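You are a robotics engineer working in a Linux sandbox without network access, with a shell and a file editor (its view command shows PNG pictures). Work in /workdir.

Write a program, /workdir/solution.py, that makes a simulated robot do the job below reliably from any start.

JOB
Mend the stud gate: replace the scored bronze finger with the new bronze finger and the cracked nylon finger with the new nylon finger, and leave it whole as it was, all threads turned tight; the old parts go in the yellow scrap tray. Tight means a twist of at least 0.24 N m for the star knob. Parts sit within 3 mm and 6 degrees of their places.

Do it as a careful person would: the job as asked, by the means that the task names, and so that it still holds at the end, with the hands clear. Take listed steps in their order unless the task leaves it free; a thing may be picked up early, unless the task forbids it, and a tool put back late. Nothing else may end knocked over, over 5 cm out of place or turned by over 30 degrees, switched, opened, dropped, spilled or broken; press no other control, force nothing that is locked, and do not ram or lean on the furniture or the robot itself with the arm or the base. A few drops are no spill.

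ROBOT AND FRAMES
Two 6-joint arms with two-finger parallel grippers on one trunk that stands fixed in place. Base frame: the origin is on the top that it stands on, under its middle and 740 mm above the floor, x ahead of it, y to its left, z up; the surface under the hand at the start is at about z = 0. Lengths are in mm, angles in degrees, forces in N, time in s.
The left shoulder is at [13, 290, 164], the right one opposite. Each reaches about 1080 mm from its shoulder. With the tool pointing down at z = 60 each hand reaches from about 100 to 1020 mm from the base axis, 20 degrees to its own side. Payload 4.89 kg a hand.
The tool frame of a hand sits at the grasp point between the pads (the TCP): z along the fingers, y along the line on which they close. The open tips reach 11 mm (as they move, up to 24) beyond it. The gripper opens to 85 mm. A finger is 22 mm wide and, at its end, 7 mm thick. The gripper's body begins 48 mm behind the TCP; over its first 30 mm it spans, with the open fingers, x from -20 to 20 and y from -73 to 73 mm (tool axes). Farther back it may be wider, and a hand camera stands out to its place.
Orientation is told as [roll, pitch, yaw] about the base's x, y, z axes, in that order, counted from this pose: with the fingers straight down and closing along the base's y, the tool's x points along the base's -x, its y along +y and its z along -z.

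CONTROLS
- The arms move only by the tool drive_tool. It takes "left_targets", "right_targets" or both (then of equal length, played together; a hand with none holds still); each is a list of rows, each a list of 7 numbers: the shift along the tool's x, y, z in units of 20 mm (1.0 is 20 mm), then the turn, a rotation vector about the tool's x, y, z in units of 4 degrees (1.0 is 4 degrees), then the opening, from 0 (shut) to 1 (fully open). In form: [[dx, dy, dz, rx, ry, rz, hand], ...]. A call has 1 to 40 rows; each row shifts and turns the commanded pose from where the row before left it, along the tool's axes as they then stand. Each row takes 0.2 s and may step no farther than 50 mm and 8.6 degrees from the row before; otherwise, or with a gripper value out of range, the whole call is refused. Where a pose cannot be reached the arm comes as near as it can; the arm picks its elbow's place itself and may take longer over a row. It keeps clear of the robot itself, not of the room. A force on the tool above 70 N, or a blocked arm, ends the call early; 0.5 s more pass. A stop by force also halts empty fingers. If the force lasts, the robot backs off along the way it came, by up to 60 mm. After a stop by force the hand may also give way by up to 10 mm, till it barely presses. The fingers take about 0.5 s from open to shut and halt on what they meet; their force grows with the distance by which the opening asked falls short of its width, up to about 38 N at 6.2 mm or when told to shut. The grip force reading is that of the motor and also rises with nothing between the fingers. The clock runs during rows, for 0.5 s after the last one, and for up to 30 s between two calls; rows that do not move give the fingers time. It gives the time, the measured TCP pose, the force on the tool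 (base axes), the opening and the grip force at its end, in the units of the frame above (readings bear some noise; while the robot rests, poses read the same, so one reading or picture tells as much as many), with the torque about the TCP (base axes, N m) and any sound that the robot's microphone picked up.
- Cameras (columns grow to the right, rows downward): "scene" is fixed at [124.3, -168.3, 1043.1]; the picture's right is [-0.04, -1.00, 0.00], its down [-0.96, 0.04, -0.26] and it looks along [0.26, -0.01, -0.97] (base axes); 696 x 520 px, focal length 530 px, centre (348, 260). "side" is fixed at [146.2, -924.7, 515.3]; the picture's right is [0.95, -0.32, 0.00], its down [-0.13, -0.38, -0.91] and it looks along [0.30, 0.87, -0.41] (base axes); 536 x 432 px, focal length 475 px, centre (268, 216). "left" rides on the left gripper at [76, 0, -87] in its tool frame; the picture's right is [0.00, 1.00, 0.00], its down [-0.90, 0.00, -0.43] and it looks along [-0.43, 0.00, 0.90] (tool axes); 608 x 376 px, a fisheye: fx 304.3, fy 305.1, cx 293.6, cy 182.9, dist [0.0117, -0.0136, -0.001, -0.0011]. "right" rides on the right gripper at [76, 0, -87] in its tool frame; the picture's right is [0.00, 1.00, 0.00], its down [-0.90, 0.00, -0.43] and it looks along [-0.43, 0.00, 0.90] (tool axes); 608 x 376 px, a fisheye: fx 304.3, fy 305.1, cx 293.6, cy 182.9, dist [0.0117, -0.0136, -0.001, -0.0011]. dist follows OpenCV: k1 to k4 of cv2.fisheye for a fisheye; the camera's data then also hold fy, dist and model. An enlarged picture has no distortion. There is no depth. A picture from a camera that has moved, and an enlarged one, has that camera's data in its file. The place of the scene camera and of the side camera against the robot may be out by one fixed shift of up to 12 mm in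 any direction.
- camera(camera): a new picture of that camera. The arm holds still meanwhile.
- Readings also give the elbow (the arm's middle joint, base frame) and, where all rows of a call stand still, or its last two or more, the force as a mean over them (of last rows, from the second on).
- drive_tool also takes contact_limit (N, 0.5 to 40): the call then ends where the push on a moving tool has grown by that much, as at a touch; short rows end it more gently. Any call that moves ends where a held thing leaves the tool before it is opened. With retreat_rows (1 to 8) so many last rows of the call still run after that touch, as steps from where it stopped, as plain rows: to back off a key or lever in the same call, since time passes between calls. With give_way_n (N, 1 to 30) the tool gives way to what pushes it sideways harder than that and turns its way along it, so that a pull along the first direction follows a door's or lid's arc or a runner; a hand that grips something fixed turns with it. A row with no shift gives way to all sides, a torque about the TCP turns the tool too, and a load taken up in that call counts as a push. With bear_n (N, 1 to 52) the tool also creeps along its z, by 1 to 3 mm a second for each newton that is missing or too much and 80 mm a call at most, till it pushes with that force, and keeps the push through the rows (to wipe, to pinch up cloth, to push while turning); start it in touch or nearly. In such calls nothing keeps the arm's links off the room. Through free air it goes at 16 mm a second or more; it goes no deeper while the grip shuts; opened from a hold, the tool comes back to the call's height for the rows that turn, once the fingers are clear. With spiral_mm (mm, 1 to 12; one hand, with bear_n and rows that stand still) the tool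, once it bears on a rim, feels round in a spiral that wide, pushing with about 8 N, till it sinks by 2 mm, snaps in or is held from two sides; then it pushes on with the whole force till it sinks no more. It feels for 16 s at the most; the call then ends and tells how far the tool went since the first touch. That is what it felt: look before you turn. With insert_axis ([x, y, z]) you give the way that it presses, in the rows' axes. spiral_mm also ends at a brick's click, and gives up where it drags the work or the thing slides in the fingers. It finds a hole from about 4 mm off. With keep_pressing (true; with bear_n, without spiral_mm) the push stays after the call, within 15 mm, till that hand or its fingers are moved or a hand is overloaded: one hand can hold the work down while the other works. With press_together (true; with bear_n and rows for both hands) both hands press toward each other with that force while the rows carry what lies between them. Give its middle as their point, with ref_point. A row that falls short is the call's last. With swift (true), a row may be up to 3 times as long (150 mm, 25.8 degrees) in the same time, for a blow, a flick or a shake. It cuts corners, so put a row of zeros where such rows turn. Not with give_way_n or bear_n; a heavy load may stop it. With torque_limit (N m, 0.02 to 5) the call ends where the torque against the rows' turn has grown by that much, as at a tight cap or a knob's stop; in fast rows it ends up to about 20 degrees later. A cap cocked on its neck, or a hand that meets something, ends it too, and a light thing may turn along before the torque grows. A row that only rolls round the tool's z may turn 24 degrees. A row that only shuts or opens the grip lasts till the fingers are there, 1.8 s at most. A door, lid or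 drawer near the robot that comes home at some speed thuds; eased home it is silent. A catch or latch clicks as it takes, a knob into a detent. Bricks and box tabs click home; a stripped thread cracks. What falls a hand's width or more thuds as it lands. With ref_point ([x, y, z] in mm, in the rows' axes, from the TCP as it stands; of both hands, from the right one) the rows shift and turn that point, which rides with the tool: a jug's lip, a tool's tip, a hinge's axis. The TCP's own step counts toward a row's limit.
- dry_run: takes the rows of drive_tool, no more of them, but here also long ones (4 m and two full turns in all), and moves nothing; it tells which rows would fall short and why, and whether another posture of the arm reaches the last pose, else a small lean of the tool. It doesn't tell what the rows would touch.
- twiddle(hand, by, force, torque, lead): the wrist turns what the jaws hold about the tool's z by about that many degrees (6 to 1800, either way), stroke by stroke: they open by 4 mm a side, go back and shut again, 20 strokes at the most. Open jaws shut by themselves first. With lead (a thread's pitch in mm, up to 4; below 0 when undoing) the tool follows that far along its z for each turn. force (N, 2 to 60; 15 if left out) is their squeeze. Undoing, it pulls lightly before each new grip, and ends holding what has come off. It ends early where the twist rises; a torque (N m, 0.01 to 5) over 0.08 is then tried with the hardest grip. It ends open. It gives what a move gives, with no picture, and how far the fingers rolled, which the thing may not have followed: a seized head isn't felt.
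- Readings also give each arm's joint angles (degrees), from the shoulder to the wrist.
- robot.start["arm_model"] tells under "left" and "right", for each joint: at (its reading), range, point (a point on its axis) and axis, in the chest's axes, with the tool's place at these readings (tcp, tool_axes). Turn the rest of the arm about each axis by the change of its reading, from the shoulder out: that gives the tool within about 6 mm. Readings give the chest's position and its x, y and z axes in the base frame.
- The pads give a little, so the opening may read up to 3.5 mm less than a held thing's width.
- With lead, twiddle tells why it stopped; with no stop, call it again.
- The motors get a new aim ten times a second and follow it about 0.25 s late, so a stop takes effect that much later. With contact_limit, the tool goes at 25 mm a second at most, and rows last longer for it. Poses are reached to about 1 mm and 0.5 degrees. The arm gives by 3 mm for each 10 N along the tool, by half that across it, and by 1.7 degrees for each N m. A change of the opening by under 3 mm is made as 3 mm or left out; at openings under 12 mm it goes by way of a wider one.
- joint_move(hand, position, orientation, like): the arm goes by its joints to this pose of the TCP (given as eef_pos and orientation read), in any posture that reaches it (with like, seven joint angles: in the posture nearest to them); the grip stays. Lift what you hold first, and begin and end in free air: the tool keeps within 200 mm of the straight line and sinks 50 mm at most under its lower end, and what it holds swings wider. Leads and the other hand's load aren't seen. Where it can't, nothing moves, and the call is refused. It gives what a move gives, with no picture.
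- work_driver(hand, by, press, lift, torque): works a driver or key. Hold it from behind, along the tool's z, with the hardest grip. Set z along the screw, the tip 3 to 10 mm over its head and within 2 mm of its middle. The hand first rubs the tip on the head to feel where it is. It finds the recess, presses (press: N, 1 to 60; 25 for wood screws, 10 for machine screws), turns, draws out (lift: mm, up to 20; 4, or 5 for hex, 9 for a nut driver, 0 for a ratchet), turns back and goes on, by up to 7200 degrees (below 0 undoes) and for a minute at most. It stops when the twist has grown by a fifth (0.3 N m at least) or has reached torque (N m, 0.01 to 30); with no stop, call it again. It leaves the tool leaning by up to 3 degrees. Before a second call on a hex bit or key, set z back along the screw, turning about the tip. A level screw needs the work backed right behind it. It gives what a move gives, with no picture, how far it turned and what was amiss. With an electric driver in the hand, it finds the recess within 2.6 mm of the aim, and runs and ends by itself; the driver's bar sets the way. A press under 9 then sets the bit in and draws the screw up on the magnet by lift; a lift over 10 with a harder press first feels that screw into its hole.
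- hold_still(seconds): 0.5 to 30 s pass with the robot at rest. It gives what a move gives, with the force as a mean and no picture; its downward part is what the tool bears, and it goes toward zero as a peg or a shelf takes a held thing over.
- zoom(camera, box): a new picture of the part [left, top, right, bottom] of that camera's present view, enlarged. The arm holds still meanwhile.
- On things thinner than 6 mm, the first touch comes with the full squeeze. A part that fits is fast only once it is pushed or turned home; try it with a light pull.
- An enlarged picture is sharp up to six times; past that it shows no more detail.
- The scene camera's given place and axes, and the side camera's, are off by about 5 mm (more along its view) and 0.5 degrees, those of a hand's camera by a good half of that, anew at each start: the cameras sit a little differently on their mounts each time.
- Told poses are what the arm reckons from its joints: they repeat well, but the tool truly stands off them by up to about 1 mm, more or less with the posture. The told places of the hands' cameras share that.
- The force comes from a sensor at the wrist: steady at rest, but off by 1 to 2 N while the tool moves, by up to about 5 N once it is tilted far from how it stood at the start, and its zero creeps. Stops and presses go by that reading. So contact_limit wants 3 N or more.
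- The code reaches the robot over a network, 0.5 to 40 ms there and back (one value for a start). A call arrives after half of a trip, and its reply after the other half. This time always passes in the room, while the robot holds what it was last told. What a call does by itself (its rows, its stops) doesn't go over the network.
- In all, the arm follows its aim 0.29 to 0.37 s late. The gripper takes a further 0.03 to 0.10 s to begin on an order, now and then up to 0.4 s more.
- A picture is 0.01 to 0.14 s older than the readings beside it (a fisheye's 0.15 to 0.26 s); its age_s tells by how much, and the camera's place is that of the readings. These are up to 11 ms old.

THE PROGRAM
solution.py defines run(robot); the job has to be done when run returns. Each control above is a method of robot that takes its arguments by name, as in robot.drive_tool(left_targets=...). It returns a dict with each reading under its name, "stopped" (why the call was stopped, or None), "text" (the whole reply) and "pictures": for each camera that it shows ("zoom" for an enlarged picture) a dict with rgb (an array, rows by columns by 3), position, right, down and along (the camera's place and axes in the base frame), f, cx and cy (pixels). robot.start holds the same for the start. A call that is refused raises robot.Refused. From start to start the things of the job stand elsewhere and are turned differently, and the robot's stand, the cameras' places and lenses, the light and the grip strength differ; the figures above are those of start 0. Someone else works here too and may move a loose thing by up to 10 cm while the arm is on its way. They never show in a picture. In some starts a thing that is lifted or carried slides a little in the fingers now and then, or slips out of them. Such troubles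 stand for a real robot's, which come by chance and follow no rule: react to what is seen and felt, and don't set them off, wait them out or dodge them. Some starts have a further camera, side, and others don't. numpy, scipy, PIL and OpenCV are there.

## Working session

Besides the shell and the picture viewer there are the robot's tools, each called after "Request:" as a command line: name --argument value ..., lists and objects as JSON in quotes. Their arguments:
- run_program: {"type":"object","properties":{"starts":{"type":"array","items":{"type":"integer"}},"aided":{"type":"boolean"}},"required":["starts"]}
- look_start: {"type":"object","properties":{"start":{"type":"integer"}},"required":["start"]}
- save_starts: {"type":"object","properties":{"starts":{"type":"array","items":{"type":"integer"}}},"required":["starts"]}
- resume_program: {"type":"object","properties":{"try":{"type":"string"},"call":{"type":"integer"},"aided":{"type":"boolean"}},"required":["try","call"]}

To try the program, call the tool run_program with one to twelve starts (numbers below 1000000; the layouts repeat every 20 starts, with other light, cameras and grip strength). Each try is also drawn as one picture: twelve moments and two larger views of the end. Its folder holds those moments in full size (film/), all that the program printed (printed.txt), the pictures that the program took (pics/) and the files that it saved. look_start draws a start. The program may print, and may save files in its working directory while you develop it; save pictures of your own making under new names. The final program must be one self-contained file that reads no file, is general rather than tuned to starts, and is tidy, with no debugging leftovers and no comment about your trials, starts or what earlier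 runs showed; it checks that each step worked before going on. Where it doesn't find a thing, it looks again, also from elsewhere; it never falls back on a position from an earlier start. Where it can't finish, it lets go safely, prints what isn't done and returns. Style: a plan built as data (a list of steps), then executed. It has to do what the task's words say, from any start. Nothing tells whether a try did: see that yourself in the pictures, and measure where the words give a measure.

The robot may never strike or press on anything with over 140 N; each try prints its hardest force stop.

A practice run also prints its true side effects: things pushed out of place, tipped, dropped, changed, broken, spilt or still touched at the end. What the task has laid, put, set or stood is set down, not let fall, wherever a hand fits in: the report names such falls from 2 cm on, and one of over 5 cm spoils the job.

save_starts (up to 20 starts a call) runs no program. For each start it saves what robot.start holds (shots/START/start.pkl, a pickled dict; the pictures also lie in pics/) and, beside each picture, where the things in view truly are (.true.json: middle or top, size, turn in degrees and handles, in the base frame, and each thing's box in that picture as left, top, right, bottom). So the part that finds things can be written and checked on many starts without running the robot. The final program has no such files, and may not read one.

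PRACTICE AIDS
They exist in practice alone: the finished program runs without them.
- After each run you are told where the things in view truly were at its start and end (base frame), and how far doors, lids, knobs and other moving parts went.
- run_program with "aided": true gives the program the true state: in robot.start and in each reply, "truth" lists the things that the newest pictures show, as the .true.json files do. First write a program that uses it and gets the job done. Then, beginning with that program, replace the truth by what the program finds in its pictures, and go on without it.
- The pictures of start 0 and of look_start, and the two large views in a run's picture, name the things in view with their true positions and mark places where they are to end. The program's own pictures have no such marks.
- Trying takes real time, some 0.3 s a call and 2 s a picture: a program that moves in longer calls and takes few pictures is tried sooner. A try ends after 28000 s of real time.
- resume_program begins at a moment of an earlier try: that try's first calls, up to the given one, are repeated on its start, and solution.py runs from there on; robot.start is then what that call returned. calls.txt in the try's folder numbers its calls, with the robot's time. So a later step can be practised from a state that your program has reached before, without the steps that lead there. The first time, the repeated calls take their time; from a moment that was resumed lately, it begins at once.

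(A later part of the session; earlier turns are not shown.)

```bash
cd /workdir && ls runs/011_start20 && cat runs/011_start20/log.txt | cut -c1-260 | head -120
```

```text
calls.txt
film
film.png
log.txt
ov011_search.jpg
ov018_search.jpg
ov024_search.jpg
ov030_search.jpg
ov032_refine.jpg
ov047_search.jpg
ov050_refine.jpg
ov056_search.jpg
ov058_refine.jpg
ov064_search.jpg
ov066_refine.jpg
ov070_refine.jpg
ov073_refine.jpg
ov079_refine.jpg
ov085_refine.jpg
ov089_refine.jpg
ov092_refine.jpg
pics
printed.txt
solution.py
   7.5 #4  locate stud gate
  22.1 #11    search stud gate at [352.7 -93.3 0.0] q=0.40 [329.7 -77.2 -0.0] yaw 0.5 up [-0.0 -0.0 57.3] 2.3s
  36.5 #18    search stud gate at [380.0 0.0 0.0] q=0.38 [331.7 -78.1 -0.0] yaw 0.8 up [-0.0 -0.0 57.3] 1.8s
  48.0 #24    search stud gate at [200.0 0.0 0.0] q=0.04 [-35.6 127.7 0.0] yaw 45.4 up [-0.0 -0.0 57.3] 1.5s
  60.0 #30    search stud gate at [380.0 170.0 0.0] q=0.53 [335.3 -75.4 -0.0] yaw 0.7 up [0.0 -0.0 57.3] 1.6s
  64.5 #32    refine stud gate x1 q=0.66 col=0.75 [328.7 -77.6 -0.0] yaw 0.6 up [0.0 -0.0 57.3] 0.1s
  82.0 #40  locate scrap tray
  94.3 #47    search scrap tray at [368.6 -293.6 0.0] q=1.00 [344.8 -283.6 -0.0] yaw 0.1 up [-0.0 -0.0 57.3] 1.5s
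 100.2 #50    refine scrap tray x1 q=0.91 col=0.95 [345.3 -283.3 -0.0] yaw 0.1 up [-0.0 0.0 57.3] 0.0s
 100.2 #50  locate new bronze finger
 111.5 #56    search new bronze finger at [312.2 28.4 0.0] q=0.91 [285.6 43.5 10.0] yaw -13.2 up [0.0 0.0 -57.3] TRUE d[-0.4 1.5 -0.0] yaw -13 tilt 0 3.9s
 116.9 #58    refine new bronze finger x1 q=0.84 col=0.88 [285.3 43.3 10.0] yaw -13.6 up [-0.0 0.0 -57.3] TRUE d[-0.7 1.3 -0.0] yaw -13 tilt 0 0.0s
 116.9 #58  locate new nylon finger
 128.5 #64    search new nylon finger at [442.2 111.8 0.0] q=0.77 [420.4 130.3 10.0] yaw -122.6 up [-0.0 -0.0 57.3] TRUE d[-0.6 1.3 0.0] yaw 237 tilt 0 2.5s
 132.6 #66    refine new nylon finger x1 q=0.94 col=0.96 [420.6 130.8 10.0] yaw -122.6 up [-0.0 -0.0 57.3] TRUE d[-0.4 1.8 0.0] yaw 237 tilt 0 0.0s
 132.6 #66  gate [329.9 -78.7 -0.0] yaw 0.0 up [-0.0 0.0 57.3] mount [0.4 1.1 -2.6 0.0 -0.5 0.3] bronze slot 26.0
 132.6 #66  >>> Done: find the gate, the tray and the new fingers
 132.6 #66  locate star knob
 139.4 #70    refine star knob x2 q=0.77 col=0.96 [330.1 -79.1 71.6] yaw -0.5 up [3.5 -3.4 57.1] TRUE d[0.1 0.9 -0.4] yaw 0 tilt 0 0.1s
 139.4 #70  route grip [-0.0 0.0 14.0] way [0.0 -0.0 -1.0] w35.5 lean 0/0 -> [170.0 -80.0 13.0] yaw 0 up [0.0 0.0 1.0] 0.6s
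 139.4 #70  pick star knob
 145.7 #73    refine star knob x1 q=0.78 col=0.71 [329.8 -77.9 71.6] yaw 0.3 up [-0.0 0.0 57.3] TRUE d[-0.2 2.1 -0.4] yaw 0 tilt 0 0.1s
 213.8 #74    twiddle {'hand': 'left', 'by': -1080, 'force': 20, 'torque': 1.0, 'lead': -1.25} ->  [330.3, -78.7, 90.0] op 52.1 F [-0.7, -1.0, 0.3] T [0.14, -0.11, 0.0]
 289.5 #75    twiddle {'hand': 'left', 'by': -1080, 'force': 20, 'torque': 1.0, 'lead': -1.25} ->  [330.2, -79.4, 93.3] op 52.1 F [-0.8, -0.5, 0.6] T [0.08, -0.12, -0.01]
 322.1 #76    twiddle {'hand': 'left', 'by': -1080, 'force': 20, 'torque': 1.0, 'lead': -1.25} -> it has come off its thread and is still held [330.3, -79.5, 99.4] op 35.6 F [-0.4, -0.5, -0.1] T [0.09, -0.05, -0.01]
 322.1 #76  route grip [-0.2 0.7 20.4] way [0.0 -0.0 -1.0] w35.5 lean 1/0 -> [170.0 -80.0 13.0] yaw 150 up [0.0 0.0 1.0] 0.1s
 322.1 #76  put star knob
 326.3 #79    refine star knob x1 q=0.81 col=0.88 [169.7 -80.4 34.2] yaw -173.7 up [0.8 0.8 57.3] TRUE d[0.7 1.6 -0.8] yaw -29 tilt 1 0.1s
 326.3 #79    hold change [-0.1 0.6 -4.2] axis tilt [-0.3 1.0 0.0] rot [-0.6 0.9 -36.0]
 329.8 #81    drive_tool {'contact_limit': 7} -> stopped in row 2 (left hand): the force on the tool changed by as much [169.4, -81.4, 28.6] op 35.6 F [-0.9, -0.8, 1.5] T [0.09, -0.12, 0.02]
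 329.8 #81    let go at [169.4 -81.4 28.6] F [-0.9 -0.8 1.5] op 35.6
 332.3 #83  locate star knob
 333.9 #85    refine star knob x1 q=0.72 col=0.95 [169.2 -81.4 13.0] yaw 150.5 up [0.0 -0.0 57.3] TRUE d[0.2 0.6 0.0] yaw -66 tilt 0 0.1s
 333.9 #85  >>> Done: unscrew the star knob and set it aside
 333.9 #85  locate gate cover
 340.4 #89    refine gate cover x2 q=0.86 col=0.97 [330.1 -78.4 47.1] yaw 0.2 up [-0.5 0.2 57.3] TRUE d[0.1 1.6 -0.9] yaw 0 tilt 0 0.0s
 340.4 #89  route grip [0.0 0.0 14.5] way [0.0 -0.0 -1.0] w52 lean 0/0 -> [140.0 -215.0 10.2] yaw 0 up [0.0 0.0 1.0] 0.2s
 340.4 #89  pick gate cover
 346.6 #92    refine gate cover x1 q=0.96 col=0.97 [330.1 -79.2 48.2] yaw -0.0 up [-0.0 0.0 57.3] TRUE d[0.1 0.8 0.2] yaw 0 tilt 0 0.0s
 348.1 #93  route grip [0.0 -0.4 14.6] way [0.0 -0.0 -1.0] w52 lean 0/0 -> [140.0 -215.0 10.2] yaw 0 up [0.0 0.0 1.0] 0.0s
 348.1 #93  put gate cover
 353.1 #95  >>> Trying again: the hand did not get to its place.
 353.1 #95  route grip [0.0 -0.4 14.6] way [0.0 -0.0 -1.0] w52 lean 0/0 -> [140.0 -215.0 10.2] yaw 0 up [0.0 0.0 1.0] 0.0s
 353.1 #95  put gate cover
 354.0 #96  >>> Trying again: the hand did not get to its place.
 354.0 #96  route grip [0.0 -0.4 14.6] way [0.0 -0.0 -1.0] w52 lean 0/0 -> [140.0 -215.0 10.2] yaw 0 up [0.0 0.0 1.0] 0.0s
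 354.0 #96  put gate cover
 354.9 #97  >>> Trying again: the hand did not get to its place.
 354.9 #97  route grip [0.0 -0.4 14.6] way [0.0 -0.0 -1.0] w52 lean 0/0 -> [140.0 -215.0 10.2] yaw 0 up [0.0 0.0 1.0] 0.0s
 354.9 #97  put gate cover
 355.7 #98  >>> Trying again: the hand did not get to its place.
 355.7 #98  route grip [0.0 -0.4 14.6] way [0.0 -0.0 -1.0] w52 lean 0/0 -> [140.0 -215.0 10.2] yaw 0 up [0.0 0.0 1.0] 0.0s
 355.7 #98  put gate cover
 356.6 #99  >>> Trying again: the hand did not get to its place.
 356.6 #99  route grip [0.0 -0.4 14.6] way [0.0 -0.0 -1.0] w52 lean 0/0 -> [140.0 -215.0 10.2] yaw 0 up [0.0 0.0 1.0] 0.0s
 356.6 #99  put gate cover
 357.5 #100  >>> Trying again: the hand did not get to its place.
 357.5 #100  route grip [0.0 -0.4 14.6] way [0.0 -0.0 -1.0] w52 lean 0/0 -> [140.0 -215.0 10.2] yaw 0 up [0.0 0.0 1.0] 0.0s
 357.5 #100  put gate cover
 358.4 #101  >>> Trying again: the hand did not get to its place.
 358.4 #101  route grip [0.0 -0.4 14.6] way [0.0 -0.0 -1.0] w52 lean 0/0 -> [140.0 -215.0 10.2] yaw 0 up [0.0 0.0 1.0] 0.0s
 358.4 #101  put gate cover
 359.2 #102  >>> Trying again: the hand did not get to its place.
 359.2 #102  route grip [0.0 -0.4 14.6] way [0.0 -0.0 -1.0] w52 lean 0/0 -> [140.0 -215.0 10.2] yaw 0 up [0.0 0.0 1.0] 0.0s
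 359.2 #102  put gate cover
 360.1 #103  >>> Trying again: the hand did not get to its place.
 360.1 #103  >>> Stopped: the gate cover could not be brought to its place. Not done: lift off the cover and set it aside; put the scored bronze finger in the scrap tray; fit the new bronze finger; put the cracked nylon finger in the scrap tray; fit the new ny
 360.1 #103  cpu 25.31530508
```

```bash
cd /workdir && cat src/a_geom.py src/b_parts.py src/c_arm.py
```

```text
import functools
import itertools

import cv2
import numpy as np
from scipy import ndimage
from scipy.spatial import ConvexHull
from scipy.spatial.transform import Rotation


class Setback(Exception):
    """A move went wrong in a way that a new look and another try may mend."""


class Stuck(Exception):
    """The job cannot go on."""


# ---------------------------------------------------------------- frames and solids

X, Y, Z = np.eye(3)
TOOL_DOWN = np.diag([-1.0, 1.0, -1.0])


def turn(axis, degrees):
    return Rotation.from_rotvec(np.asarray(axis, float) * np.radians(degrees)).as_matrix()


def frame(origin=(0, 0, 0), axes=None):
    pose = np.eye(4)
    pose[:3, 3] = origin
    if axes is not None:
        pose[:3, :3] = axes
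    return pose


def flat(x, y, z=0.0, yaw=0.0):
    return frame((x, y, z), turn(Z, yaw))


def nudge(step):
    """The pose for a shift (mm) and a rotation vector (degrees)."""
    return frame(step[:3], turn(step[3:], 1.0))


def raised(pose, height):
    return frame(Z * height) @ pose


def inverse(pose):
    return frame(-pose[:3, :3].T @ pose[:3, 3], pose[:3, :3].T)


def carry(pose, points):
    return np.asarray(points) @ pose[:3, :3].T + pose[:3, 3]


def carry_all(poses, points):
    return points @ poses[:, :3, :3].transpose(0, 2, 1) + poses[:, None, :3, 3]


def difference(a, b):
    """The distance (mm) and the angle (degrees) between two poses."""
    step = inverse(a) @ b
    return float(np.linalg.norm(step[:3, 3])), float(np.degrees(Rotation.from_matrix(step[:3, :3]).magnitude()))


def unit(vectors):
    return vectors / (np.linalg.norm(vectors, axis=-1, keepdims=True) + 1e-12)


def angle_between(a, b):
    return float(np.degrees(np.arccos(np.clip(unit(a) @ unit(b), -1, 1))))


def heading(vector):
    return float(np.degrees(np.arctan2(vector[1], vector[0])))


def wrap(degrees):
    return (degrees + 180.0) % 360.0 - 180.0


def box(x0, x1, y0, y1):
    (x0, x1), (y0, y1) = sorted((x0, x1)), sorted((y0, y1))
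    return np.array([[x0, y0], [x1, y0], [x1, y1], [x0, y1]], float)


def arc(x, y, radius, degrees):
    return np.stack([x + radius * np.cos(np.radians(degrees)), y + radius * np.sin(np.radians(degrees))], 1)


def disc(x, y, radius, sides=16):
    return arc(x, y, radius, np.arange(sides) * 360.0 / sides)


def rounded(x0, x1, y0, y1, radius):
    corners = box(x0 + radius, x1 - radius, y0 + radius, y1 - radius)
    return np.vstack([arc(x, y, radius, 180 + 90 * k + np.linspace(0, 90, 5)) for k, (x, y) in enumerate(corners)])


class Prism:
    """An outline (anticlockwise) drawn out from z0 to z1. A hollow one is a bore and has only its rims."""

    def __init__(self, outline, z0, z1, drawn=True, solid=True, hollow=False):
        self.outline, self.z0, self.z1 = np.asarray(outline, float), z0, z1
        self.drawn, self.solid, self.hollow = drawn, solid and not hollow, hollow
        along = unit(np.roll(self.outline, -1, 0) - self.outline)
        self.sides = np.stack([along[:, 1], -along[:, 0], 0 * along[:, 0]], 1)
        self.normals = np.vstack([self.sides, Z, -Z])
        self.offsets = np.r_[(self.sides[:, :2] * self.outline).sum(1), z1, -z0]
        self.middle = np.r_[self.outline.mean(0), (z0 + z1) / 2]
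        self.radius = np.hypot(np.linalg.norm(self.outline - self.middle[:2], axis=1).max(), (z1 - z0) / 2)

    def edges(self):
        """Yields each edge's two ends, the normals of its two faces, and whether it is a sharp one."""
        count = len(self.outline)
        for i in range(count):
            a, b = self.outline[i], self.outline[(i + 1) % count]
            for z, face in ((self.z1, Z), (self.z0, -Z)):
                yield np.r_[a, z], np.r_[b, z], face, face if self.hollow else self.sides[i], True
            if not self.hollow:
                sharp = self.sides[i] @ self.sides[i - 1] < 0.5
                yield np.r_[a, self.z0], np.r_[a, self.z1], self.sides[i], self.sides[i - 1], sharp


class Shape:
    """A union of prisms, with points sampled along the edges that show."""

    def __init__(self, prisms, spacing=2.5):
        self.solids = [prism for prism in prisms if prism.solid]
        self.radius = max(np.linalg.norm(prism.middle) + prism.radius for prism in prisms)
        rows = []
        for prism in prisms:
            for a, b, face, other, sharp in prism.edges() if prism.drawn else ():
                length = np.linalg.norm(b - a)
                count = max(1, int(round(length / spacing)))
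                for share in (np.arange(count) + 0.5) / count:
                    rows.append(np.r_[a + share * (b - a), (b - a) / length, face, other, sharp, length / count])
        rows = np.array(rows)
        rows = rows[self.distance(rows[:, :3] + 0.3 * (rows[:, 6:9] + rows[:, 9:12])) > 0.1]
        self.points, self.tangents, self.faces, self.others = (rows[:, k:k + 3] for k in (0, 3, 6, 9))
        self.sharp, self.weights = rows[:, 12] > 0, np.minimum(rows[:, 13] / spacing, 1.0)
        self.low, self.high = self.points.min(0), self.points.max(0)

    def distance(self, points):
        """About how far the points lie outside (negative: inside)."""
        return np.min([(points @ prism.normals.T - prism.offsets).max(-1) for prism in self.solids], 0)

    def entry(self, eye, rays, shrink=0.0):
        """At what share of its length each ray from the eye first enters (inf: never)."""
        first, ways = np.full(len(rays), np.inf), unit(rays)
        for prism in self.solids:
            middle = prism.middle - eye
            near = np.flatnonzero(middle @ middle - (ways @ middle) ** 2 < prism.radius ** 2)
            slope = rays[near] @ prism.normals.T
            share = (prism.offsets - shrink - prism.normals @ eye) / np.where(abs(slope) < 1e-9, 1e-9, slope)
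            enter = np.where(slope <= -1e-9, share, 0.0).max(1)
            leave = np.where(slope > -1e-9, share, np.inf).min(1)
            first[near] = np.minimum(first[near], np.where(enter < leave, enter, np.inf))
        return first


# ---------------------------------------------------------------- the parts' shapes (mm)

SIDES = (1, -1)
SLOT_Y = 26.0
GATE = Shape(
    [Prism(rounded(-80, 90, -75, 75, 6), 0, 8), Prism(box(-40.3, 45.5, -50, 50), 8, 30),
     Prism(box(-40.3, 45.5, -17, 17), 30, 38), Prism(box(47, 85, -43.3, 43.3), 8, 46.5), Prism(disc(0, 0, 4), 38, 68)]
    + [Prism(box(x - 2.6, x + 2.6, -72, 72), 8, 28) for x in (-52, -69)]
    + [prism for side in SIDES for prism in (
        Prism(box(-40.3, 45.5, side * 35, side * 49.5), 30, 38), Prism(disc(33, side * SLOT_Y, 3.8), 30, 43),
        Prism(disc(0, side * 43, 2.9), 38, 47), Prism(disc(75, side * SLOT_Y, 5.5), 46.5, 63, drawn=False))])
FINGER = Shape([Prism([[52.5, 8], [-38.7, 8], [-52.5, 2.1], [-52.5, -2.1], [-38.7, -8], [52.5, -8]], -10, 10),
                Prism(disc(42.5, 0, 4.25), -10, 10, hollow=True)])
COVER = Shape([Prism(rounded(-26, 26, -50, 50, 2.5), 2.25, 10.25), Prism(disc(0, 0, 5), 2.25, 10.25, hollow=True)]
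              + [Prism(rounded(-26, 26, *sorted((side * 36, side * 50)), 2.5), -10.25, 2.25) for side in SIDES])
LOBES = np.arange(0, 360, 9.0)
KNOB = Shape([Prism(arc(0, 0, 16.4 + 1.8 * np.cos(np.radians(5 * LOBES)), LOBES), 1.5, 12.5, solid=False),
              Prism(disc(0, 0, 14.6), 1.5, 12.5, drawn=False), Prism(disc(0, 0, 9), -13, 1.5)], 2.0)
TRAY = Shape([Prism(rounded(-85, 85, -65, 65, 10), 0, 30, solid=False), Prism(box(-82, 82, -62, 62), 0, 4, drawn=False),
              Prism(rounded(-82, 82, -62, 62, 7), 4, 30, hollow=True)]
             + [Prism(wall, 0, 30, drawn=False) for side in SIDES
                for wall in (box(side * 82, side * 85, -58, 58), box(-78, 78, side * 62, side * 65))], 4.0)
GRIPPER_AXES = frame(axes=np.stack([Y, Z, X], 1))


def tip_reach(opening):
    """How far the jaws' tips stand beyond the grasp point."""
    return np.sqrt(57.5 ** 2 - (opening / 2 - 5.5) ** 2) - 33.2


@functools.lru_cache(None)
def gripper(opening):
    """The gripper at an opening, in GRIPPER_AXES of the tool."""
    jaw, tip = opening / 2, tip_reach(opening)
    outlines = [(11, box(jaw, jaw + 7.5, tip - 37.5, tip)),
                (10, [[jaw + 2, tip - 37], [jaw + 8, tip - 18], [jaw + 32, tip - 47], [68, tip - 92], [30, -90]]),
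                (20, [[jaw + 2, tip - 40], [jaw + 14, tip - 42], [22, -84], [7, -75]])]
    prisms = [Prism(box(-38, 38, -145, -60), -23, 23), Prism(box(-26, 26, -145, -66), -40, 40),
              Prism(box(-22, 22, -122, -72), -60, -40)]
    for side in SIDES:
        for half_width, outline in outlines:
            outline = np.array(outline, float) * [side, 1]
            prisms.append(Prism(outline[ConvexHull(outline).vertices], -half_width, half_width))
    return Shape(prisms, 9.0)


def pinches(axis, width, middles, depths):
    """Grips across an axis from all round it: (tool pose in the part's frame, width, cost). Depth is the tips' overlap."""
    start = unit(np.cross(axis, [0, 1, 0] if abs(axis[2]) > 0.9 else Z))
    grips = []
    for side, degrees, middle, depth in itertools.product(SIDES, range(0, 360, 15), middles, depths):
        way = turn(axis, degrees) @ start
        axes = np.stack([np.cross(side * axis, way), side * axis, way], 1)
        cost = 0.05 * np.linalg.norm(middle) + 0.15 * (max(depths) - depth)
        grips.append((frame(middle + (depth - tip_reach(width)) * way, axes), width, cost))
    return grips


class Kind:
    """A shape and what goes with it.

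    rests: the turns in which it lies still. lookalikes: turns that are easily mistaken for the true one.
    symmetries: turns that change nothing. spins: turns that it may take unnoticed. coloured: the part that bears its colour.
    """

    def __init__(self, shape, rests=(), lookalikes=(), symmetries=(), spins=(), grips=(), coloured=None):
        poses = lambda turns: [frame(axes=axes) for axes in (np.eye(3), *turns)]
        self.shape, self.lookalikes, self.symmetries, self.spins = shape, poses(lookalikes), poses(symmetries), poses(spins)
        self.rests = [raised(pose, -carry(pose, shape.points)[:, 2].min()) for pose in poses(rests)]
        coloured = coloured or shape
        spots = np.random.default_rng(0).uniform(coloured.low - 7, coloured.high + 7, (8000, 3))
        gaps = coloured.distance(spots)
        self.core, self.halo = spots[gaps < -0.7][:110], spots[(gaps > 2.5) & (gaps < 7)][:130]
        self.bulk = np.vstack([shape.points[::4], self.core])
        self.grips = [(pose, width, cost) for pose, width, cost in grips
                      if gripper(round(width) + 2).distance(carry(inverse(pose @ GRIPPER_AXES), self.bulk)).min() > 0]


COVER_SEAT = flat(0, 0, 48.25)
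KNOB_SEAT, KNOB_ON_STUD = flat(0, 0, 71.5), flat(0, 0, 79.0)
FINGER_SEATS = [flat(-9.5, side * SLOT_Y, 40) for side in SIDES]
GATE_KIND = Kind(GATE, lookalikes=[turn(Z, 180)], coloured=Shape([Prism(box(-26, 26, -50, 50), 48, 58.5)]))
TRAY_KIND = Kind(TRAY, symmetries=[turn(Z, 180)], coloured=Shape([Prism(box(-85, 85, -65, 65), 0, 30)]))
FINGER_KIND = Kind(
    FINGER, rests=[turn(X, 180), turn(X, 90), turn(X, -90), turn(Y, 90)],
    lookalikes=[turn(Z, 180), turn(X, 90), turn(X, 90) @ turn(Z, 180)], symmetries=[turn(X, 180)],
    grips=pinches(Y, 16, [x * X for x in range(-30, 41, 10)], (-3, 0.3, 5))
    + pinches(Z, 20, [x * X for x in range(-30, 41, 10)], (-3, 0.3, 4)))
COVER_KIND = Kind(
    COVER, rests=[turn(X, 180), turn(X, 90), turn(X, -90), turn(Y, 90), turn(Y, -90)],
    lookalikes=[turn(X, 180)], symmetries=[turn(Z, 180)],
    grips=pinches(X, 52, [y * Y + 6 * Z for y in range(-36, 37, 18)], (2, 7, 12))
    + pinches(Z, 20.5, [side * 43 * Y for side in SIDES], (0, 8)))
KNOB_KIND = Kind(
    KNOB, rests=[turn(X, 180), turn(Y, -68)], lookalikes=[turn(X, 180)],
    spins=[turn(Z, degrees) for degrees in (18, -18, 36)],
    grips=[grip for degrees in range(0, 180, 18) for grip in pinches(turn(Z, degrees) @ X, 35.5, [7 * Z], (5, 10, 16))]
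    + pinches(Z, 26, [0 * Z], (3, 7)))

# Each colour's shades: the middle and the spread of redness, blueness and brightness against the mat.
SHADES = {
    "green": [((0.0, 0.0, -0.05), (0.025, 0.025, 0.25)), ((0.0, -0.01, -0.5), (0.04, 0.04, 0.3))],
    "steel": [((0.24, -0.01, -1.0), (0.06, 0.08, 0.6)), ((0.25, 0.03, -0.2), (0.02, 0.03, 0.35)),
              ((0.21, 0.1, 0.5), (0.02, 0.03, 0.25))],
    "blue": [((-0.24, 0.64, -0.8), (0.1, 0.08, 0.5)), ((-0.17, 0.6, -0.1), (0.06, 0.1, 0.3))],
    "yellow": [((0.46, -1.36, -0.35), (0.09, 0.4, 0.35)), ((0.42, -0.76, 0.25), (0.03, 0.2, 0.25))],
    "gold": [((0.32, -0.52, -0.4), (0.06, 0.12, 0.45)), ((0.43, -0.46, 0.25), (0.045, 0.08, 0.35))],
    "white": [((0.17, 0.01, -0.15), (0.035, 0.045, 0.3)), ((0.21, 0.065, 0.55), (0.02, 0.025, 0.25))],
    "black": [((0.22, 0.1, -1.6), (0.05, 0.06, 0.35)), ((0.21, 0.14, -0.9), (0.025, 0.03, 0.4))],
    "khaki": [((0.27, -0.12, -0.8), (0.04, 0.07, 0.45)), ((0.28, -0.07, 0.1), (0.02, 0.03, 0.25))],
    "brown": [((0.34, -0.11, -1.5), (0.06, 0.1, 0.45)), ((0.36, -0.11, -0.7), (0.03, 0.05, 0.3))],
}


def likeness(tones, colour):
    misfits = [(((tones - np.float32(middle)) / np.float32(spread)) ** 2).sum(-1) for middle, spread in SHADES[colour]]
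    return (1 + np.min(misfits, 0) / 6) ** -4.5


class Thing:
    """A thing with its believed pose (None while unknown). It rides with its bearer: the gate, the tray or the hand."""

    def __init__(self, name, kind, colour, body_colour=None):
        self.name, self.kind, self.shape = name, kind, kind.shape
        self.colour, self.body_colour = colour, body_colour or colour
        self.bearer = self.local = self.seat = self.width = None
        self.unsure, self.tight, self.misses = False, False, 0

    @property
    def pose(self):
        if self.bearer is None:
            return self.local
        return None if self.bearer.pose is None else self.bearer.pose @ self.local

    @pose.setter
    def pose(self, pose):
        self.local = pose if self.bearer is None else inverse(self.bearer.pose) @ pose

    def ride(self, bearer, local=None):
        pose, self.bearer, self.local = self.pose, bearer, local
        if local is None:
            self.pose = pose


# ---------------------------------------------------------------- the arms

FULL_OPENING = 85.0
BASE_AXIS = {"left": np.array([60.0, 420.0, 0.0]), "right": np.array([60.0, -420.0, 0.0])}
SHOULDER_HEIGHT, WRIST_OFFSET, WRIST_LINK, WRIST_TO_TCP = 164.0, 134.0, 100.0, 242.0
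BALL = unit(np.array([way for way in itertools.product((-1, 0, 1), repeat=3) if np.count_nonzero(way) % 2], float))


def down(position, yaw):
    return frame(position, turn(Z, yaw) @ TOOL_DOWN)


def lean_and_yaw(pose):
    """Splits a tool's orientation into a lean (rotation vector, degrees) and a yaw."""
    way = pose[:3, 2]
    lean = unit(np.cross(-Z, way)) * angle_between(-Z, way)
    return lean, heading((turn(lean, -1.0) @ pose[:3, :3] @ TOOL_DOWN)[:, 0])


def posture(tools, side):
    """For each tool pose: the middles of the wrist's housings, the first and last joint's angles, and whether it is reached."""
    way, back = tools[:, :3, 2], -tools[:, :3, 0]
    wrist = tools[:, :3, 3] - WRIST_TO_TCP * way
    x, y, _ = (wrist - BASE_AXIS[side]).T
    first = -np.arctan2(y, x) - np.arcsin(WRIST_OFFSET / np.maximum(np.hypot(x, y), WRIST_OFFSET))
    across = np.stack([np.sin(first), np.cos(first), 0 * first], 1)
    outward = unit(np.cross(way, across))
    last = np.degrees(np.arctan2((np.cross(back, outward) * way).sum(1), (outward * back).sum(1)))
    forearm_end = wrist - WRIST_LINK * outward + WRIST_OFFSET * across
    stretch = np.linalg.norm(forearm_end - BASE_AXIS[side] - SHOULDER_HEIGHT * Z, axis=1)
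    reached = (stretch > 230) & (stretch < 800) & (np.hypot(x, y) > 230) & (abs(last) < 166)
    return np.stack([wrist, wrist - WRIST_LINK * outward, forearm_end], 1), np.degrees(first), last, reached


@functools.lru_cache(None)
def hand_outline(opening):
    """Points on the gripper, its camera and its flange, in the tool's axes."""
    points = carry(GRIPPER_AXES, gripper(opening).points)
    jaws = points[:, 2] > tip_reach(opening) - 50
    camera = list(itertools.product((50, 75, 100), (-16, 16), (-120, -80)))
    return np.vstack([points[jaws][::2], points[jaws & (points[:, 2] > tip_reach(opening) - 1)], points[~jaws][::7],
                      camera, 45 * BALL - 170 * Z])


class Arm:
    """Drives one hand to absolute poses and keeps its last readings."""

    def __init__(self, robot, side):
        self.robot, self.side = robot, side
        self.take(robot.start)
        self.aim, self.asked_opening = self.pose, FULL_OPENING

    def take(self, reply):
        reading = lambda name: np.array(reply[f"{self.side}_{name}"], float)
        axes = Rotation.from_euler("xyz", reading("orientation"), degrees=True).as_matrix() @ TOOL_DOWN
        self.pose, self.opening = frame(reading("eef_pos"), axes), float(reading("opening"))
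        self.force, self.torque, self.stopped = reading("ft_force"), reading("torque"), reply["stopped"]

    def unwound(self, pose):
        """Lean and yaw, the yaw on the branch that keeps the last joint within its range."""
        lean, yaw = lean_and_yaw(pose)
        _, (first,), (last,), _ = posture(pose[None], self.side)
        return np.r_[lean, last - first + wrap(yaw + first - last)]

    def path(self, start, goal, stride=40.0):
        first, last = self.unwound(start), self.unwound(goal)
        shift = goal[:3, 3] - start[:3, 3]
        angle = np.linalg.norm((last - first)[:3]) + abs(last[3] - first[3])
        count = int(np.ceil(max(np.linalg.norm(shift) / stride, angle / 8.0, 1.0)))
        poses = []
        for share in np.arange(1, count + 1) / count:
            angles = first + share * (last - first)
            poses.append(frame(start[:3, 3] + share * shift, turn(angles[:3], 1.0) @ turn(Z, angles[3]) @ TOOL_DOWN))
        return poses

    def rows(self, poses):
        steps = [inverse(a) @ b for a, b in zip([self.aim] + poses, poses)]
        return [[*(step[:3, 3] / 20).tolist(), *(Rotation.from_matrix(step[:3, :3]).as_rotvec(degrees=True) / 4).tolist(),
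                 self.asked_opening / FULL_OPENING] for step in steps]

    def move(self, *goals, opening=None, stride=40.0, rest=0, **limits):
        """Goes through the poses in straight lines. Tells whether it got there without a stop."""
        if opening is not None:
            self.asked_opening = float(np.clip(opening, 0, FULL_OPENING))
        poses = [self.aim]
        for goal in goals:
            poses += self.path(poses[-1], goal, stride)
        rows = self.rows(poses[1:] + [poses[-1]] * rest)
        for first in range(0, len(rows), 40):
            self.take(self.robot.drive_tool(**{f"{self.side}_targets": rows[first:first + 40]}, **limits))
            if self.stopped:
                break
        error = inverse(poses[-1]) @ self.pose
        step = np.r_[error[:3, 3], Rotation.from_matrix(error[:3, :3]).as_rotvec(degrees=True)]
        astray = self.stopped or "bear_n" in limits or np.abs(step).max() > 4
        self.aim = self.pose if astray else poses[-1] @ nudge(0.3 * step * (len(goals) > 0))
        return not astray

    def grip(self, opening):
        return self.move(opening=opening, rest=3)

    def twiddle(self, **how):
        self.take(self.robot.twiddle(hand=self.side, **how))
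        self.aim = self.pose
        return self.stopped or ""
```

```bash
cd /workdir && cat src/d_view.py src/e_bench.py
```

```text
# ---------------------------------------------------------------- pictures and edge fitting

class Camera:
    """Keeps what a camera's pictures share: its error against the told place, and how it renders the mat."""

    def __init__(self, robot, name, arm=None):
        self.robot, self.name, self.arm = robot, name, arm
        self.mount, self.mat_tone = np.zeros(6), None

    def shoot(self, width=None):
        """A whole picture, or an enlarged one of a square that many pixels wide."""
        if width is None:
            return View(self.robot.camera(camera=self.name)["pictures"][self.name], self)
        whole = self.robot.start["pictures"][self.name]
        left, top = int(whole["cx"] - width / 2), (len(whole["rgb"]) - width) // 2
        return View(self.robot.zoom(camera=self.name, box=[left, top, left + width, top + width])["pictures"]["zoom"], self)

    def tones(self, rgb):
        """Redness, blueness and brightness of each pixel, as logarithms against those of the green mat."""
        logs = np.log(rgb + 8)
        tones = np.dstack([logs[..., 0] - logs[..., 1], logs[..., 2] - logs[..., 1], logs[..., 1]])
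        plain = tones[(tones[..., 2] > 3.7) & (tones[..., 1] - tones[..., 0] < 0.3)]
        if self.mat_tone is None:
            self.mat_tone = np.median(plain[abs(plain[:, 0] - np.percentile(plain[:, 0], 15)) < 0.06], 0)
        mat = plain[(abs(plain[:, :2] - self.mat_tone[:2]) < 0.05).all(1)]
        if len(mat) > 0.05 * len(plain):
            self.mat_tone[2] = np.median(mat[:, 2])
        return tones - self.mat_tone


class View:
    def __init__(self, picture, camera):
        axes = np.stack([picture[name] for name in ("right", "down", "along")], 1)
        self.told, self.mount = frame(picture["position"], Rotation.from_matrix(axes).as_matrix()), camera.mount
        self.focal, self.centre = picture["f"], np.array([picture["cx"], picture["cy"]])
        self.rgb = cv2.GaussianBlur(np.asarray(picture["rgb"], np.float32), (0, 0), 0.9)
        self.size, self.tones = np.array(self.rgb.shape[1::-1]), camera.tones(self.rgb)
        self.jaws = [(gripper(round(camera.arm.opening)), camera.arm.pose @ GRIPPER_AXES, -1.0)] if camera.arm else []

    @property
    def pose(self):
        return self.told @ nudge(self.mount)

    def project(self, points):
        local = carry(inverse(self.pose), points)
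        return local[..., :2] / np.maximum(local[..., 2:], 1e-3) * self.focal + self.centre

    def sample(self, image, points):
        """The image's values where the points (rows by columns by 3) appear."""
        pixels = (self.project(points) - 0.5).astype(np.float32)
        return cv2.remap(image, pixels[..., 0], pixels[..., 1], cv2.INTER_LINEAR, borderMode=cv2.BORDER_REPLICATE)

    def shows(self, points, things):
        pixels, eye = self.project(points), self.pose[:3, 3]
        shown = ((pixels > 4) & (pixels < self.size - 4)).all(1)
        for shape, pose, shrink in self.jaws + [(thing.shape, thing.pose, 0.3) for thing in things]:
            shown[shown] = shape.entry(carry(inverse(pose), eye), (points[shown] - eye) @ pose[:3, :3], shrink) >= 1
        return shown

    def backdrop(self, things):
        """For each pixel, the depth of the known things or the bench, and how much it looks as they do."""
        columns, rows = np.meshgrid(*(np.arange(1.0, size, 2) for size in self.size))
        local = np.dstack([(columns - self.centre[0]) / self.focal, (rows - self.centre[1]) / self.focal, np.ones_like(rows)])
        eye, rays = self.pose[:3, 3], local.reshape(-1, 3) @ self.pose[:3, :3].T
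        solids = [(thing.shape, thing.pose, 0.0) for thing in things] + self.jaws
        depths = [shape.entry(carry(inverse(pose), eye), rays @ pose[:3, :3], shrink) for shape, pose, shrink in solids]
        depths = np.reshape([eye[2] / np.maximum(-rays[:, 2], 1e-3)] + depths, (-1, *rows.shape))
        enlarge = lambda image: cv2.resize(np.float32(image), tuple(self.size.tolist()), interpolation=cv2.INTER_NEAREST)
        usual = np.zeros(self.rgb.shape[:2], np.float32)
        for index, colour in enumerate(["green"] + [thing.body_colour for thing in things] + ["black"] * len(self.jaws)):
            covered = cv2.dilate(enlarge(depths.argmin(0) == index), np.ones((5, 5))) > 0
            usual[covered] = np.maximum(usual[covered], likeness(self.tones[covered], colour))
        return enlarge(depths.min(0)), usual

    def edges(self, thing, things):
        """The visible edge points of a thing, the way across each edge as seen from here, and their weights."""
        shape, eye = thing.shape, self.pose[:3, 3]
        toward = unit(carry(inverse(thing.pose), eye) - shape.points)
        first, second = (toward * shape.faces).sum(1), (toward * shape.others).sum(1)
        kept = np.flatnonzero((first * second < 0) | (shape.sharp & (first > 0.1) & (second > 0.1)))
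        kept = kept[self.shows(carry(thing.pose, shape.points[kept]), things)]
        across = np.cross(shape.tangents[kept], toward[kept]) @ thing.pose[:3, :3].T
        weights = shape.weights[kept] * np.linalg.norm(across, axis=1)
        return carry(thing.pose, shape.points[kept]), unit(across), weights

    def crossings(self, points, across, reach):
        """Offsets (mm) and strengths of the picture's edges along short lines through the points."""
        rays = points - self.pose[:3, 3]
        pixel = np.median(rays @ self.pose[:3, 2]) / self.focal
        step = 0.7 * pixel
        offsets = np.arange(-int(reach / step) - 5, int(reach / step) + 6) * step
        line, along = points[:, None] + offsets[:, None] * across[:, None], np.cross(across, unit(rays))[:, None]
        profile = sum(self.sample(self.rgb, line + k * 1.3 * pixel * along) for k in (-1, 0, 1)) / 3
        change = np.linalg.norm(profile[:, 4:] - profile[:, :-4], axis=2)
        before, here, after = change[:, :-2], change[:, 1:-1], change[:, 2:]
        contrast = np.maximum(here / (profile[:, 3:-3].mean(2) + 25) - 0.05, 0)
        vertex = np.clip(0.5 * (before - after) / (before - 2 * here + after - 1e-6), -0.5, 0.5)
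        peaks = (here > before) & (here >= after)
        return offsets[3:-3] + vertex * step, peaks * contrast / (contrast + 0.12), pixel


def fit(thing, views, things, slack, reach, pivot=None, mount_slack=None):
    """Shifts and turns a thing, with what rides on it, till its edges lie on those in the views.

    The slack is the expected error along and about the pivot's axes. With mount_slack the camera's mount is fitted too.
    Returns the share of the visible edges that the views confirm.
    """
    movers = [thing] + [other for other in things if other.bearer is thing]
    pivot = frame(thing.pose[:3, 3]) if pivot is None else pivot
    stiffness = np.diag(1 / np.maximum(np.r_[slack, mount_slack or [0] * 6], 1e-3) ** 2)
    moved, support = np.zeros(12), 0.0
    for span in np.geomspace(reach, 1.3, max(2, int(np.log2(reach)) + 2)):
        blocks = []
        for view, mover in itertools.product(views, movers):
            points, across, weights = view.edges(mover, things)
            if len(points) < 4:
                continue
            lever = lambda at: np.hstack([across @ at[:3, :3], np.radians(np.cross(points - at[:3, 3], across) @ at[:3, :3])])
            blocks.append((np.hstack([lever(pivot), -lever(view.pose)]), weights, *view.crossings(points, across, 1.5 * span)))
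        if not blocks:
            return 0.0
        step = np.zeros(12)
        for width in np.geomspace(span / 1.5, span / 3.5, 7):
            matrix, vector, found = stiffness.copy(), -stiffness @ moved, 0.0
            for slopes, weights, offsets, strengths, pixel in blocks:
                spread = max(width, 0.9 * pixel)
                pull = strengths * np.exp(-0.5 * ((offsets - (slopes @ step)[:, None]) / spread) ** 2)
                total = pull.sum(1) + 1e-9
                trust = weights * total / (total + 0.25) / spread ** 2 * 0.2
                matrix += slopes.T @ (slopes * trust[:, None])
                vector += slopes.T @ (trust * (pull * offsets).sum(1) / total)
                found += weights @ np.minimum(pull.max(1) / 0.4, 1)
            step = np.linalg.solve(matrix, vector)
        support = found / sum(block[1].sum() for block in blocks)
        moved += step
        views[0].mount += step[6:] * (mount_slack is not None)
        thing.pose = pivot @ nudge(step[:6]) @ inverse(pivot) @ thing.pose
    return support


# ---------------------------------------------------------------- what is on the bench

MAP_CELL, MAP_X, MAP_Y = 5.0, (-100, 900), (-800, 700)
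LOW_CLUTTER, TALL_CLUTTER, CLUTTER_LEAN = 70.0, 280.0, 0.4
LEVEL, FREE = np.array([1, 1, 0, 0, 0, 1.0]), np.ones(6)


class Bench:
    """The job's things, and a map of where the mat has been seen; whatever else covers it counts as clutter."""

    def __init__(self, things):
        self.things = things
        self.cells = np.dstack(np.meshgrid(np.arange(*MAP_X, MAP_CELL), np.arange(*MAP_Y, MAP_CELL), [0.0], indexing="ij"))
        self.open = np.zeros(self.cells.shape[:2], bool)
        self.room = np.full(self.open.shape, -1e3)
        self.random = np.random.default_rng(0)

    def known(self, without=None):
        return [thing for thing in self.things if thing.pose is not None and thing is not without]

    def chart(self, view):
        """Adds what a view shows of the mat to the map."""
        cells, eye = self.cells.reshape(-1, 3), view.pose[:3, 3]
        seen = (np.linalg.norm((cells - eye)[:, :2], axis=1) < eye[2]) & view.shows(cells, [])
        clear = likeness(view.sample(view.tones, self.cells), "green").ravel() > 0.03
        for thing in self.known():
            rays = (cells[seen] - eye) @ thing.pose[:3, :3]
            clear[seen] |= thing.shape.entry(carry(inverse(thing.pose), eye), rays, -4.0) < 1.1
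        self.open |= (seen & clear).reshape(self.open.shape)
        clutter = ndimage.binary_opening(~self.open, np.ones((3, 3)))
        self.room = MAP_CELL * (ndimage.distance_transform_edt(~clutter) - ndimage.distance_transform_edt(clutter))

    def clutter_gap(self, points):
        """Clutter counts as low at its rim and as rising toward its middle."""
        index = ((points[..., :2] - self.cells[0, 0, :2]) / MAP_CELL + 0.5).astype(int).clip(0, np.array(self.open.shape) - 1)
        above = CLUTTER_LEAN * np.maximum(points[..., 2] - LOW_CLUTTER, 0)
        return np.maximum(self.room[index[..., 0], index[..., 1]] + above, points[..., 2] - TALL_CLUTTER)

    def gap(self, points, without=None, within=30.0):
        """The distance from the known things, as far as it is within a limit."""
        gaps = np.full(points.shape[:-1], within)
        for thing in self.known(without):
            local = carry(inverse(thing.pose), points)
            near = ((local > thing.shape.low - within) & (local < thing.shape.high + within)).all(-1)
            gaps[near] = np.minimum(gaps[near], thing.shape.distance(local[near]))
        return gaps

    def colour_match(self, thing, views):
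        points = carry(thing.pose, thing.kind.core)
        others = [other for other in self.known(thing) if other.bearer is not thing]
        tones = np.vstack([view.sample(view.tones, points[None])[0][view.shows(points, others)] for view in views])
        alike = likeness(tones, thing.colour)
        return float((alike / (alike + 0.01)).sum() / (len(alike) + 1))

    def refine(self, thing, views, freedom=LEVEL, reach=8.0, guesses=None, pivot=None):
        """Fits the thing to the views from each guess and keeps the best. Returns how well it matches, from 0 to 1."""
        results = []
        for guess, spin in itertools.product(guesses or [thing.pose], thing.kind.spins):
            thing.pose = guess @ spin
            support = fit(thing, views, self.known(), freedom * reach, reach, pivot)
            results.append((support * min(1.0, self.colour_match(thing, views) / 0.6), thing.pose))
        quality, thing.pose = max(results, key=lambda result: result[0])
        return quality

    @staticmethod
    def lookalikes(thing, pose):
        foot = lambda at: carry(at, thing.shape.points)[:, 2].min()
        return [raised(pose @ other, foot(pose) - foot(pose @ other)) for other in thing.kind.lookalikes]

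    def colour_volume(self, thing, views, corner, counts, cell):
        """For each cell of a block of space, how far all the views allow that the thing is there."""
        cells = corner + cell * np.moveaxis(np.indices(counts), 0, -1).reshape(counts[0], -1, 3)
        others = [other for other in self.known(thing) if other.bearer is not thing]
        total, count = 0.4 * np.log(0.3), 0.4
        for view in views:
            depth, usual = view.backdrop(others)
            alike = likeness(view.tones, thing.colour)
            layers = np.dstack([np.log(alike / (alike + usual + 0.01) + 0.04), np.pad(depth[1:-1, 1:-1], 1)])
            layers, ahead = view.sample(layers, cells), (cells - view.pose[:3, 3]) @ view.pose[:3, 2]
            seen = (ahead > 0) & (ahead < layers[..., 1] + 1)
            total, count = total + seen * layers[..., 0], count + seen
        solid = (cells[..., 2] < 0) | (self.gap(cells, thing, 0.0) < -1)
        return np.exp(total / count).reshape(counts), solid.reshape(counts)

    def candidates(self, thing, views, middle, radius, tumbled):
        """Poses at which the views show a body of the thing's colour and size, best first, each with its freedom."""
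        kind, cell = thing.kind, max(2.5, radius / 90)
        corner = np.r_[middle[:2] - radius, -2.5 * cell]
        counts = (np.array([2 * radius, 2 * radius, 125]) / cell).astype(int)
        volume, solid = self.colour_volume(thing, views, corner, counts, cell)
        inside, around = np.where(solid, -0.5, volume), np.where(solid, 0.3, volume)

        def scores(poses):
            def mean(values, points):
                index = ((carry_all(poses, points) - corner) / cell + 0.5).astype(int).clip(0, counts - 1)
                return values[index[..., 0], index[..., 1], index[..., 2]].mean(1)
            return mean(inside, kind.core) - 0.8 * mean(around, kind.halo) - 0.001 * poses[:, 2, 3]

        smooth = ndimage.uniform_filter(inside, 3)
        lattice = np.moveaxis(np.indices(counts), 0, -1)[::2, ::2].reshape(-1, 3)
        lattice = lattice[np.argsort(-smooth[tuple(lattice.T)])]
        groups = []
        for rest in kind.rests if tumbled else kind.rests[:1]:
            layer = round((carry(rest, kind.core)[:, 2].mean() - corner[2]) / cell)
            seeds = lattice[(lattice[:, 2] == layer) & (smooth[tuple(lattice.T)] > 0.35)][:2500]
            groups.append(((corner + cell * seeds) * [1, 1, 0], [flat(0, 0, 0, yaw) @ rest for yaw in range(0, 360, 15)], LEVEL))
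        if tumbled:
            seeds = corner + cell * lattice[lattice[:, 2] % 2 == 0][:4000]
            seeds = seeds[self.gap(seeds, thing, 60.0) < 0.6 * kind.shape.radius + 5][:1200:4]
            groups.append((seeds, [frame(axes=axes) for axes in Rotation.random(300, self.random).as_matrix()], FREE))
        found = []
        for seeds, turns, freedom in groups:
            if len(seeds):
                found += [(score, pose, freedom) for score, pose in self.climb(scores, seeds, np.array(turns), freedom)]
        chosen = []
        for score, pose, freedom in sorted(found, key=lambda entry: -entry[0]):
            outline = carry(pose, kind.core[:25])
            apart = [np.linalg.norm(outline[:, None] - carry(other, kind.core), axis=2).min(1).max()
                     for other, its_freedom in chosen if its_freedom is freedom]
            if score > 0.12 and len(apart) < 3 and min(apart, default=99) > 11:
                chosen.append((pose, freedom))
        return chosen

    def climb(self, scores, seeds, turns, freedom, climbers=30, trials=24):
        """Tries every turn at every seed, then improves the best poses by ever smaller random steps."""
        starts = []
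        for seed in seeds:
            poses = frame(seed) @ turns
            values = scores(poses)
            starts.append((values.max(), poses[values.argmax()]))
        poses = np.array([pose for _, pose in sorted(starts, key=lambda start: -start[0])[:3 * climbers:3]])
        for size in np.geomspace(6, 0.7, 18):
            steps = self.random.normal(size=(len(poses), trials, 6)) * freedom * size * [1, 1, 1, 2.5, 2.5, 2.5]
            steps[:, 0] = 0
            tried = np.repeat(poses, trials, 0)
            tried[:, :3, :3] = Rotation.from_rotvec(steps[..., 3:].reshape(-1, 3), degrees=True).as_matrix() @ tried[:, :3, :3]
            tried[:, :3, 3] += steps[..., :3].reshape(-1, 3)
            values = scores(tried).reshape(-1, trials)
            poses = tried[np.arange(len(poses)) * trials + values.argmax(1)]
        return zip(values.max(1), poses)

    def search(self, thing, views, middle, radius):
        """Looks for the thing in any attitude. Sets its pose to the best match, if any, and returns the quality."""
        before, best = thing.pose, (0.0, thing.pose)
        for pose, freedom in self.candidates(thing, views, middle, radius, len(thing.kind.rests) > 1):
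            quality = self.refine(thing, views, freedom, 6.0, self.lookalikes(thing, pose))
            bulk = carry(thing.pose, thing.kind.bulk)
            contact = np.minimum(self.gap(bulk, thing), bulk[:, 2]).min()
            quality -= 0.04 * (freedom is FREE) + 0.03 * max(abs(contact) - 2, 0)
            best = max(best, (quality, thing.pose), key=lambda result: result[0])
        thing.pose = best[1]
        if before is not None:
            twins = [thing.pose @ symmetry for symmetry in thing.kind.symmetries]
            thing.pose = min(twins, key=lambda twin: difference(before, twin)[1])
        return best[0]
```

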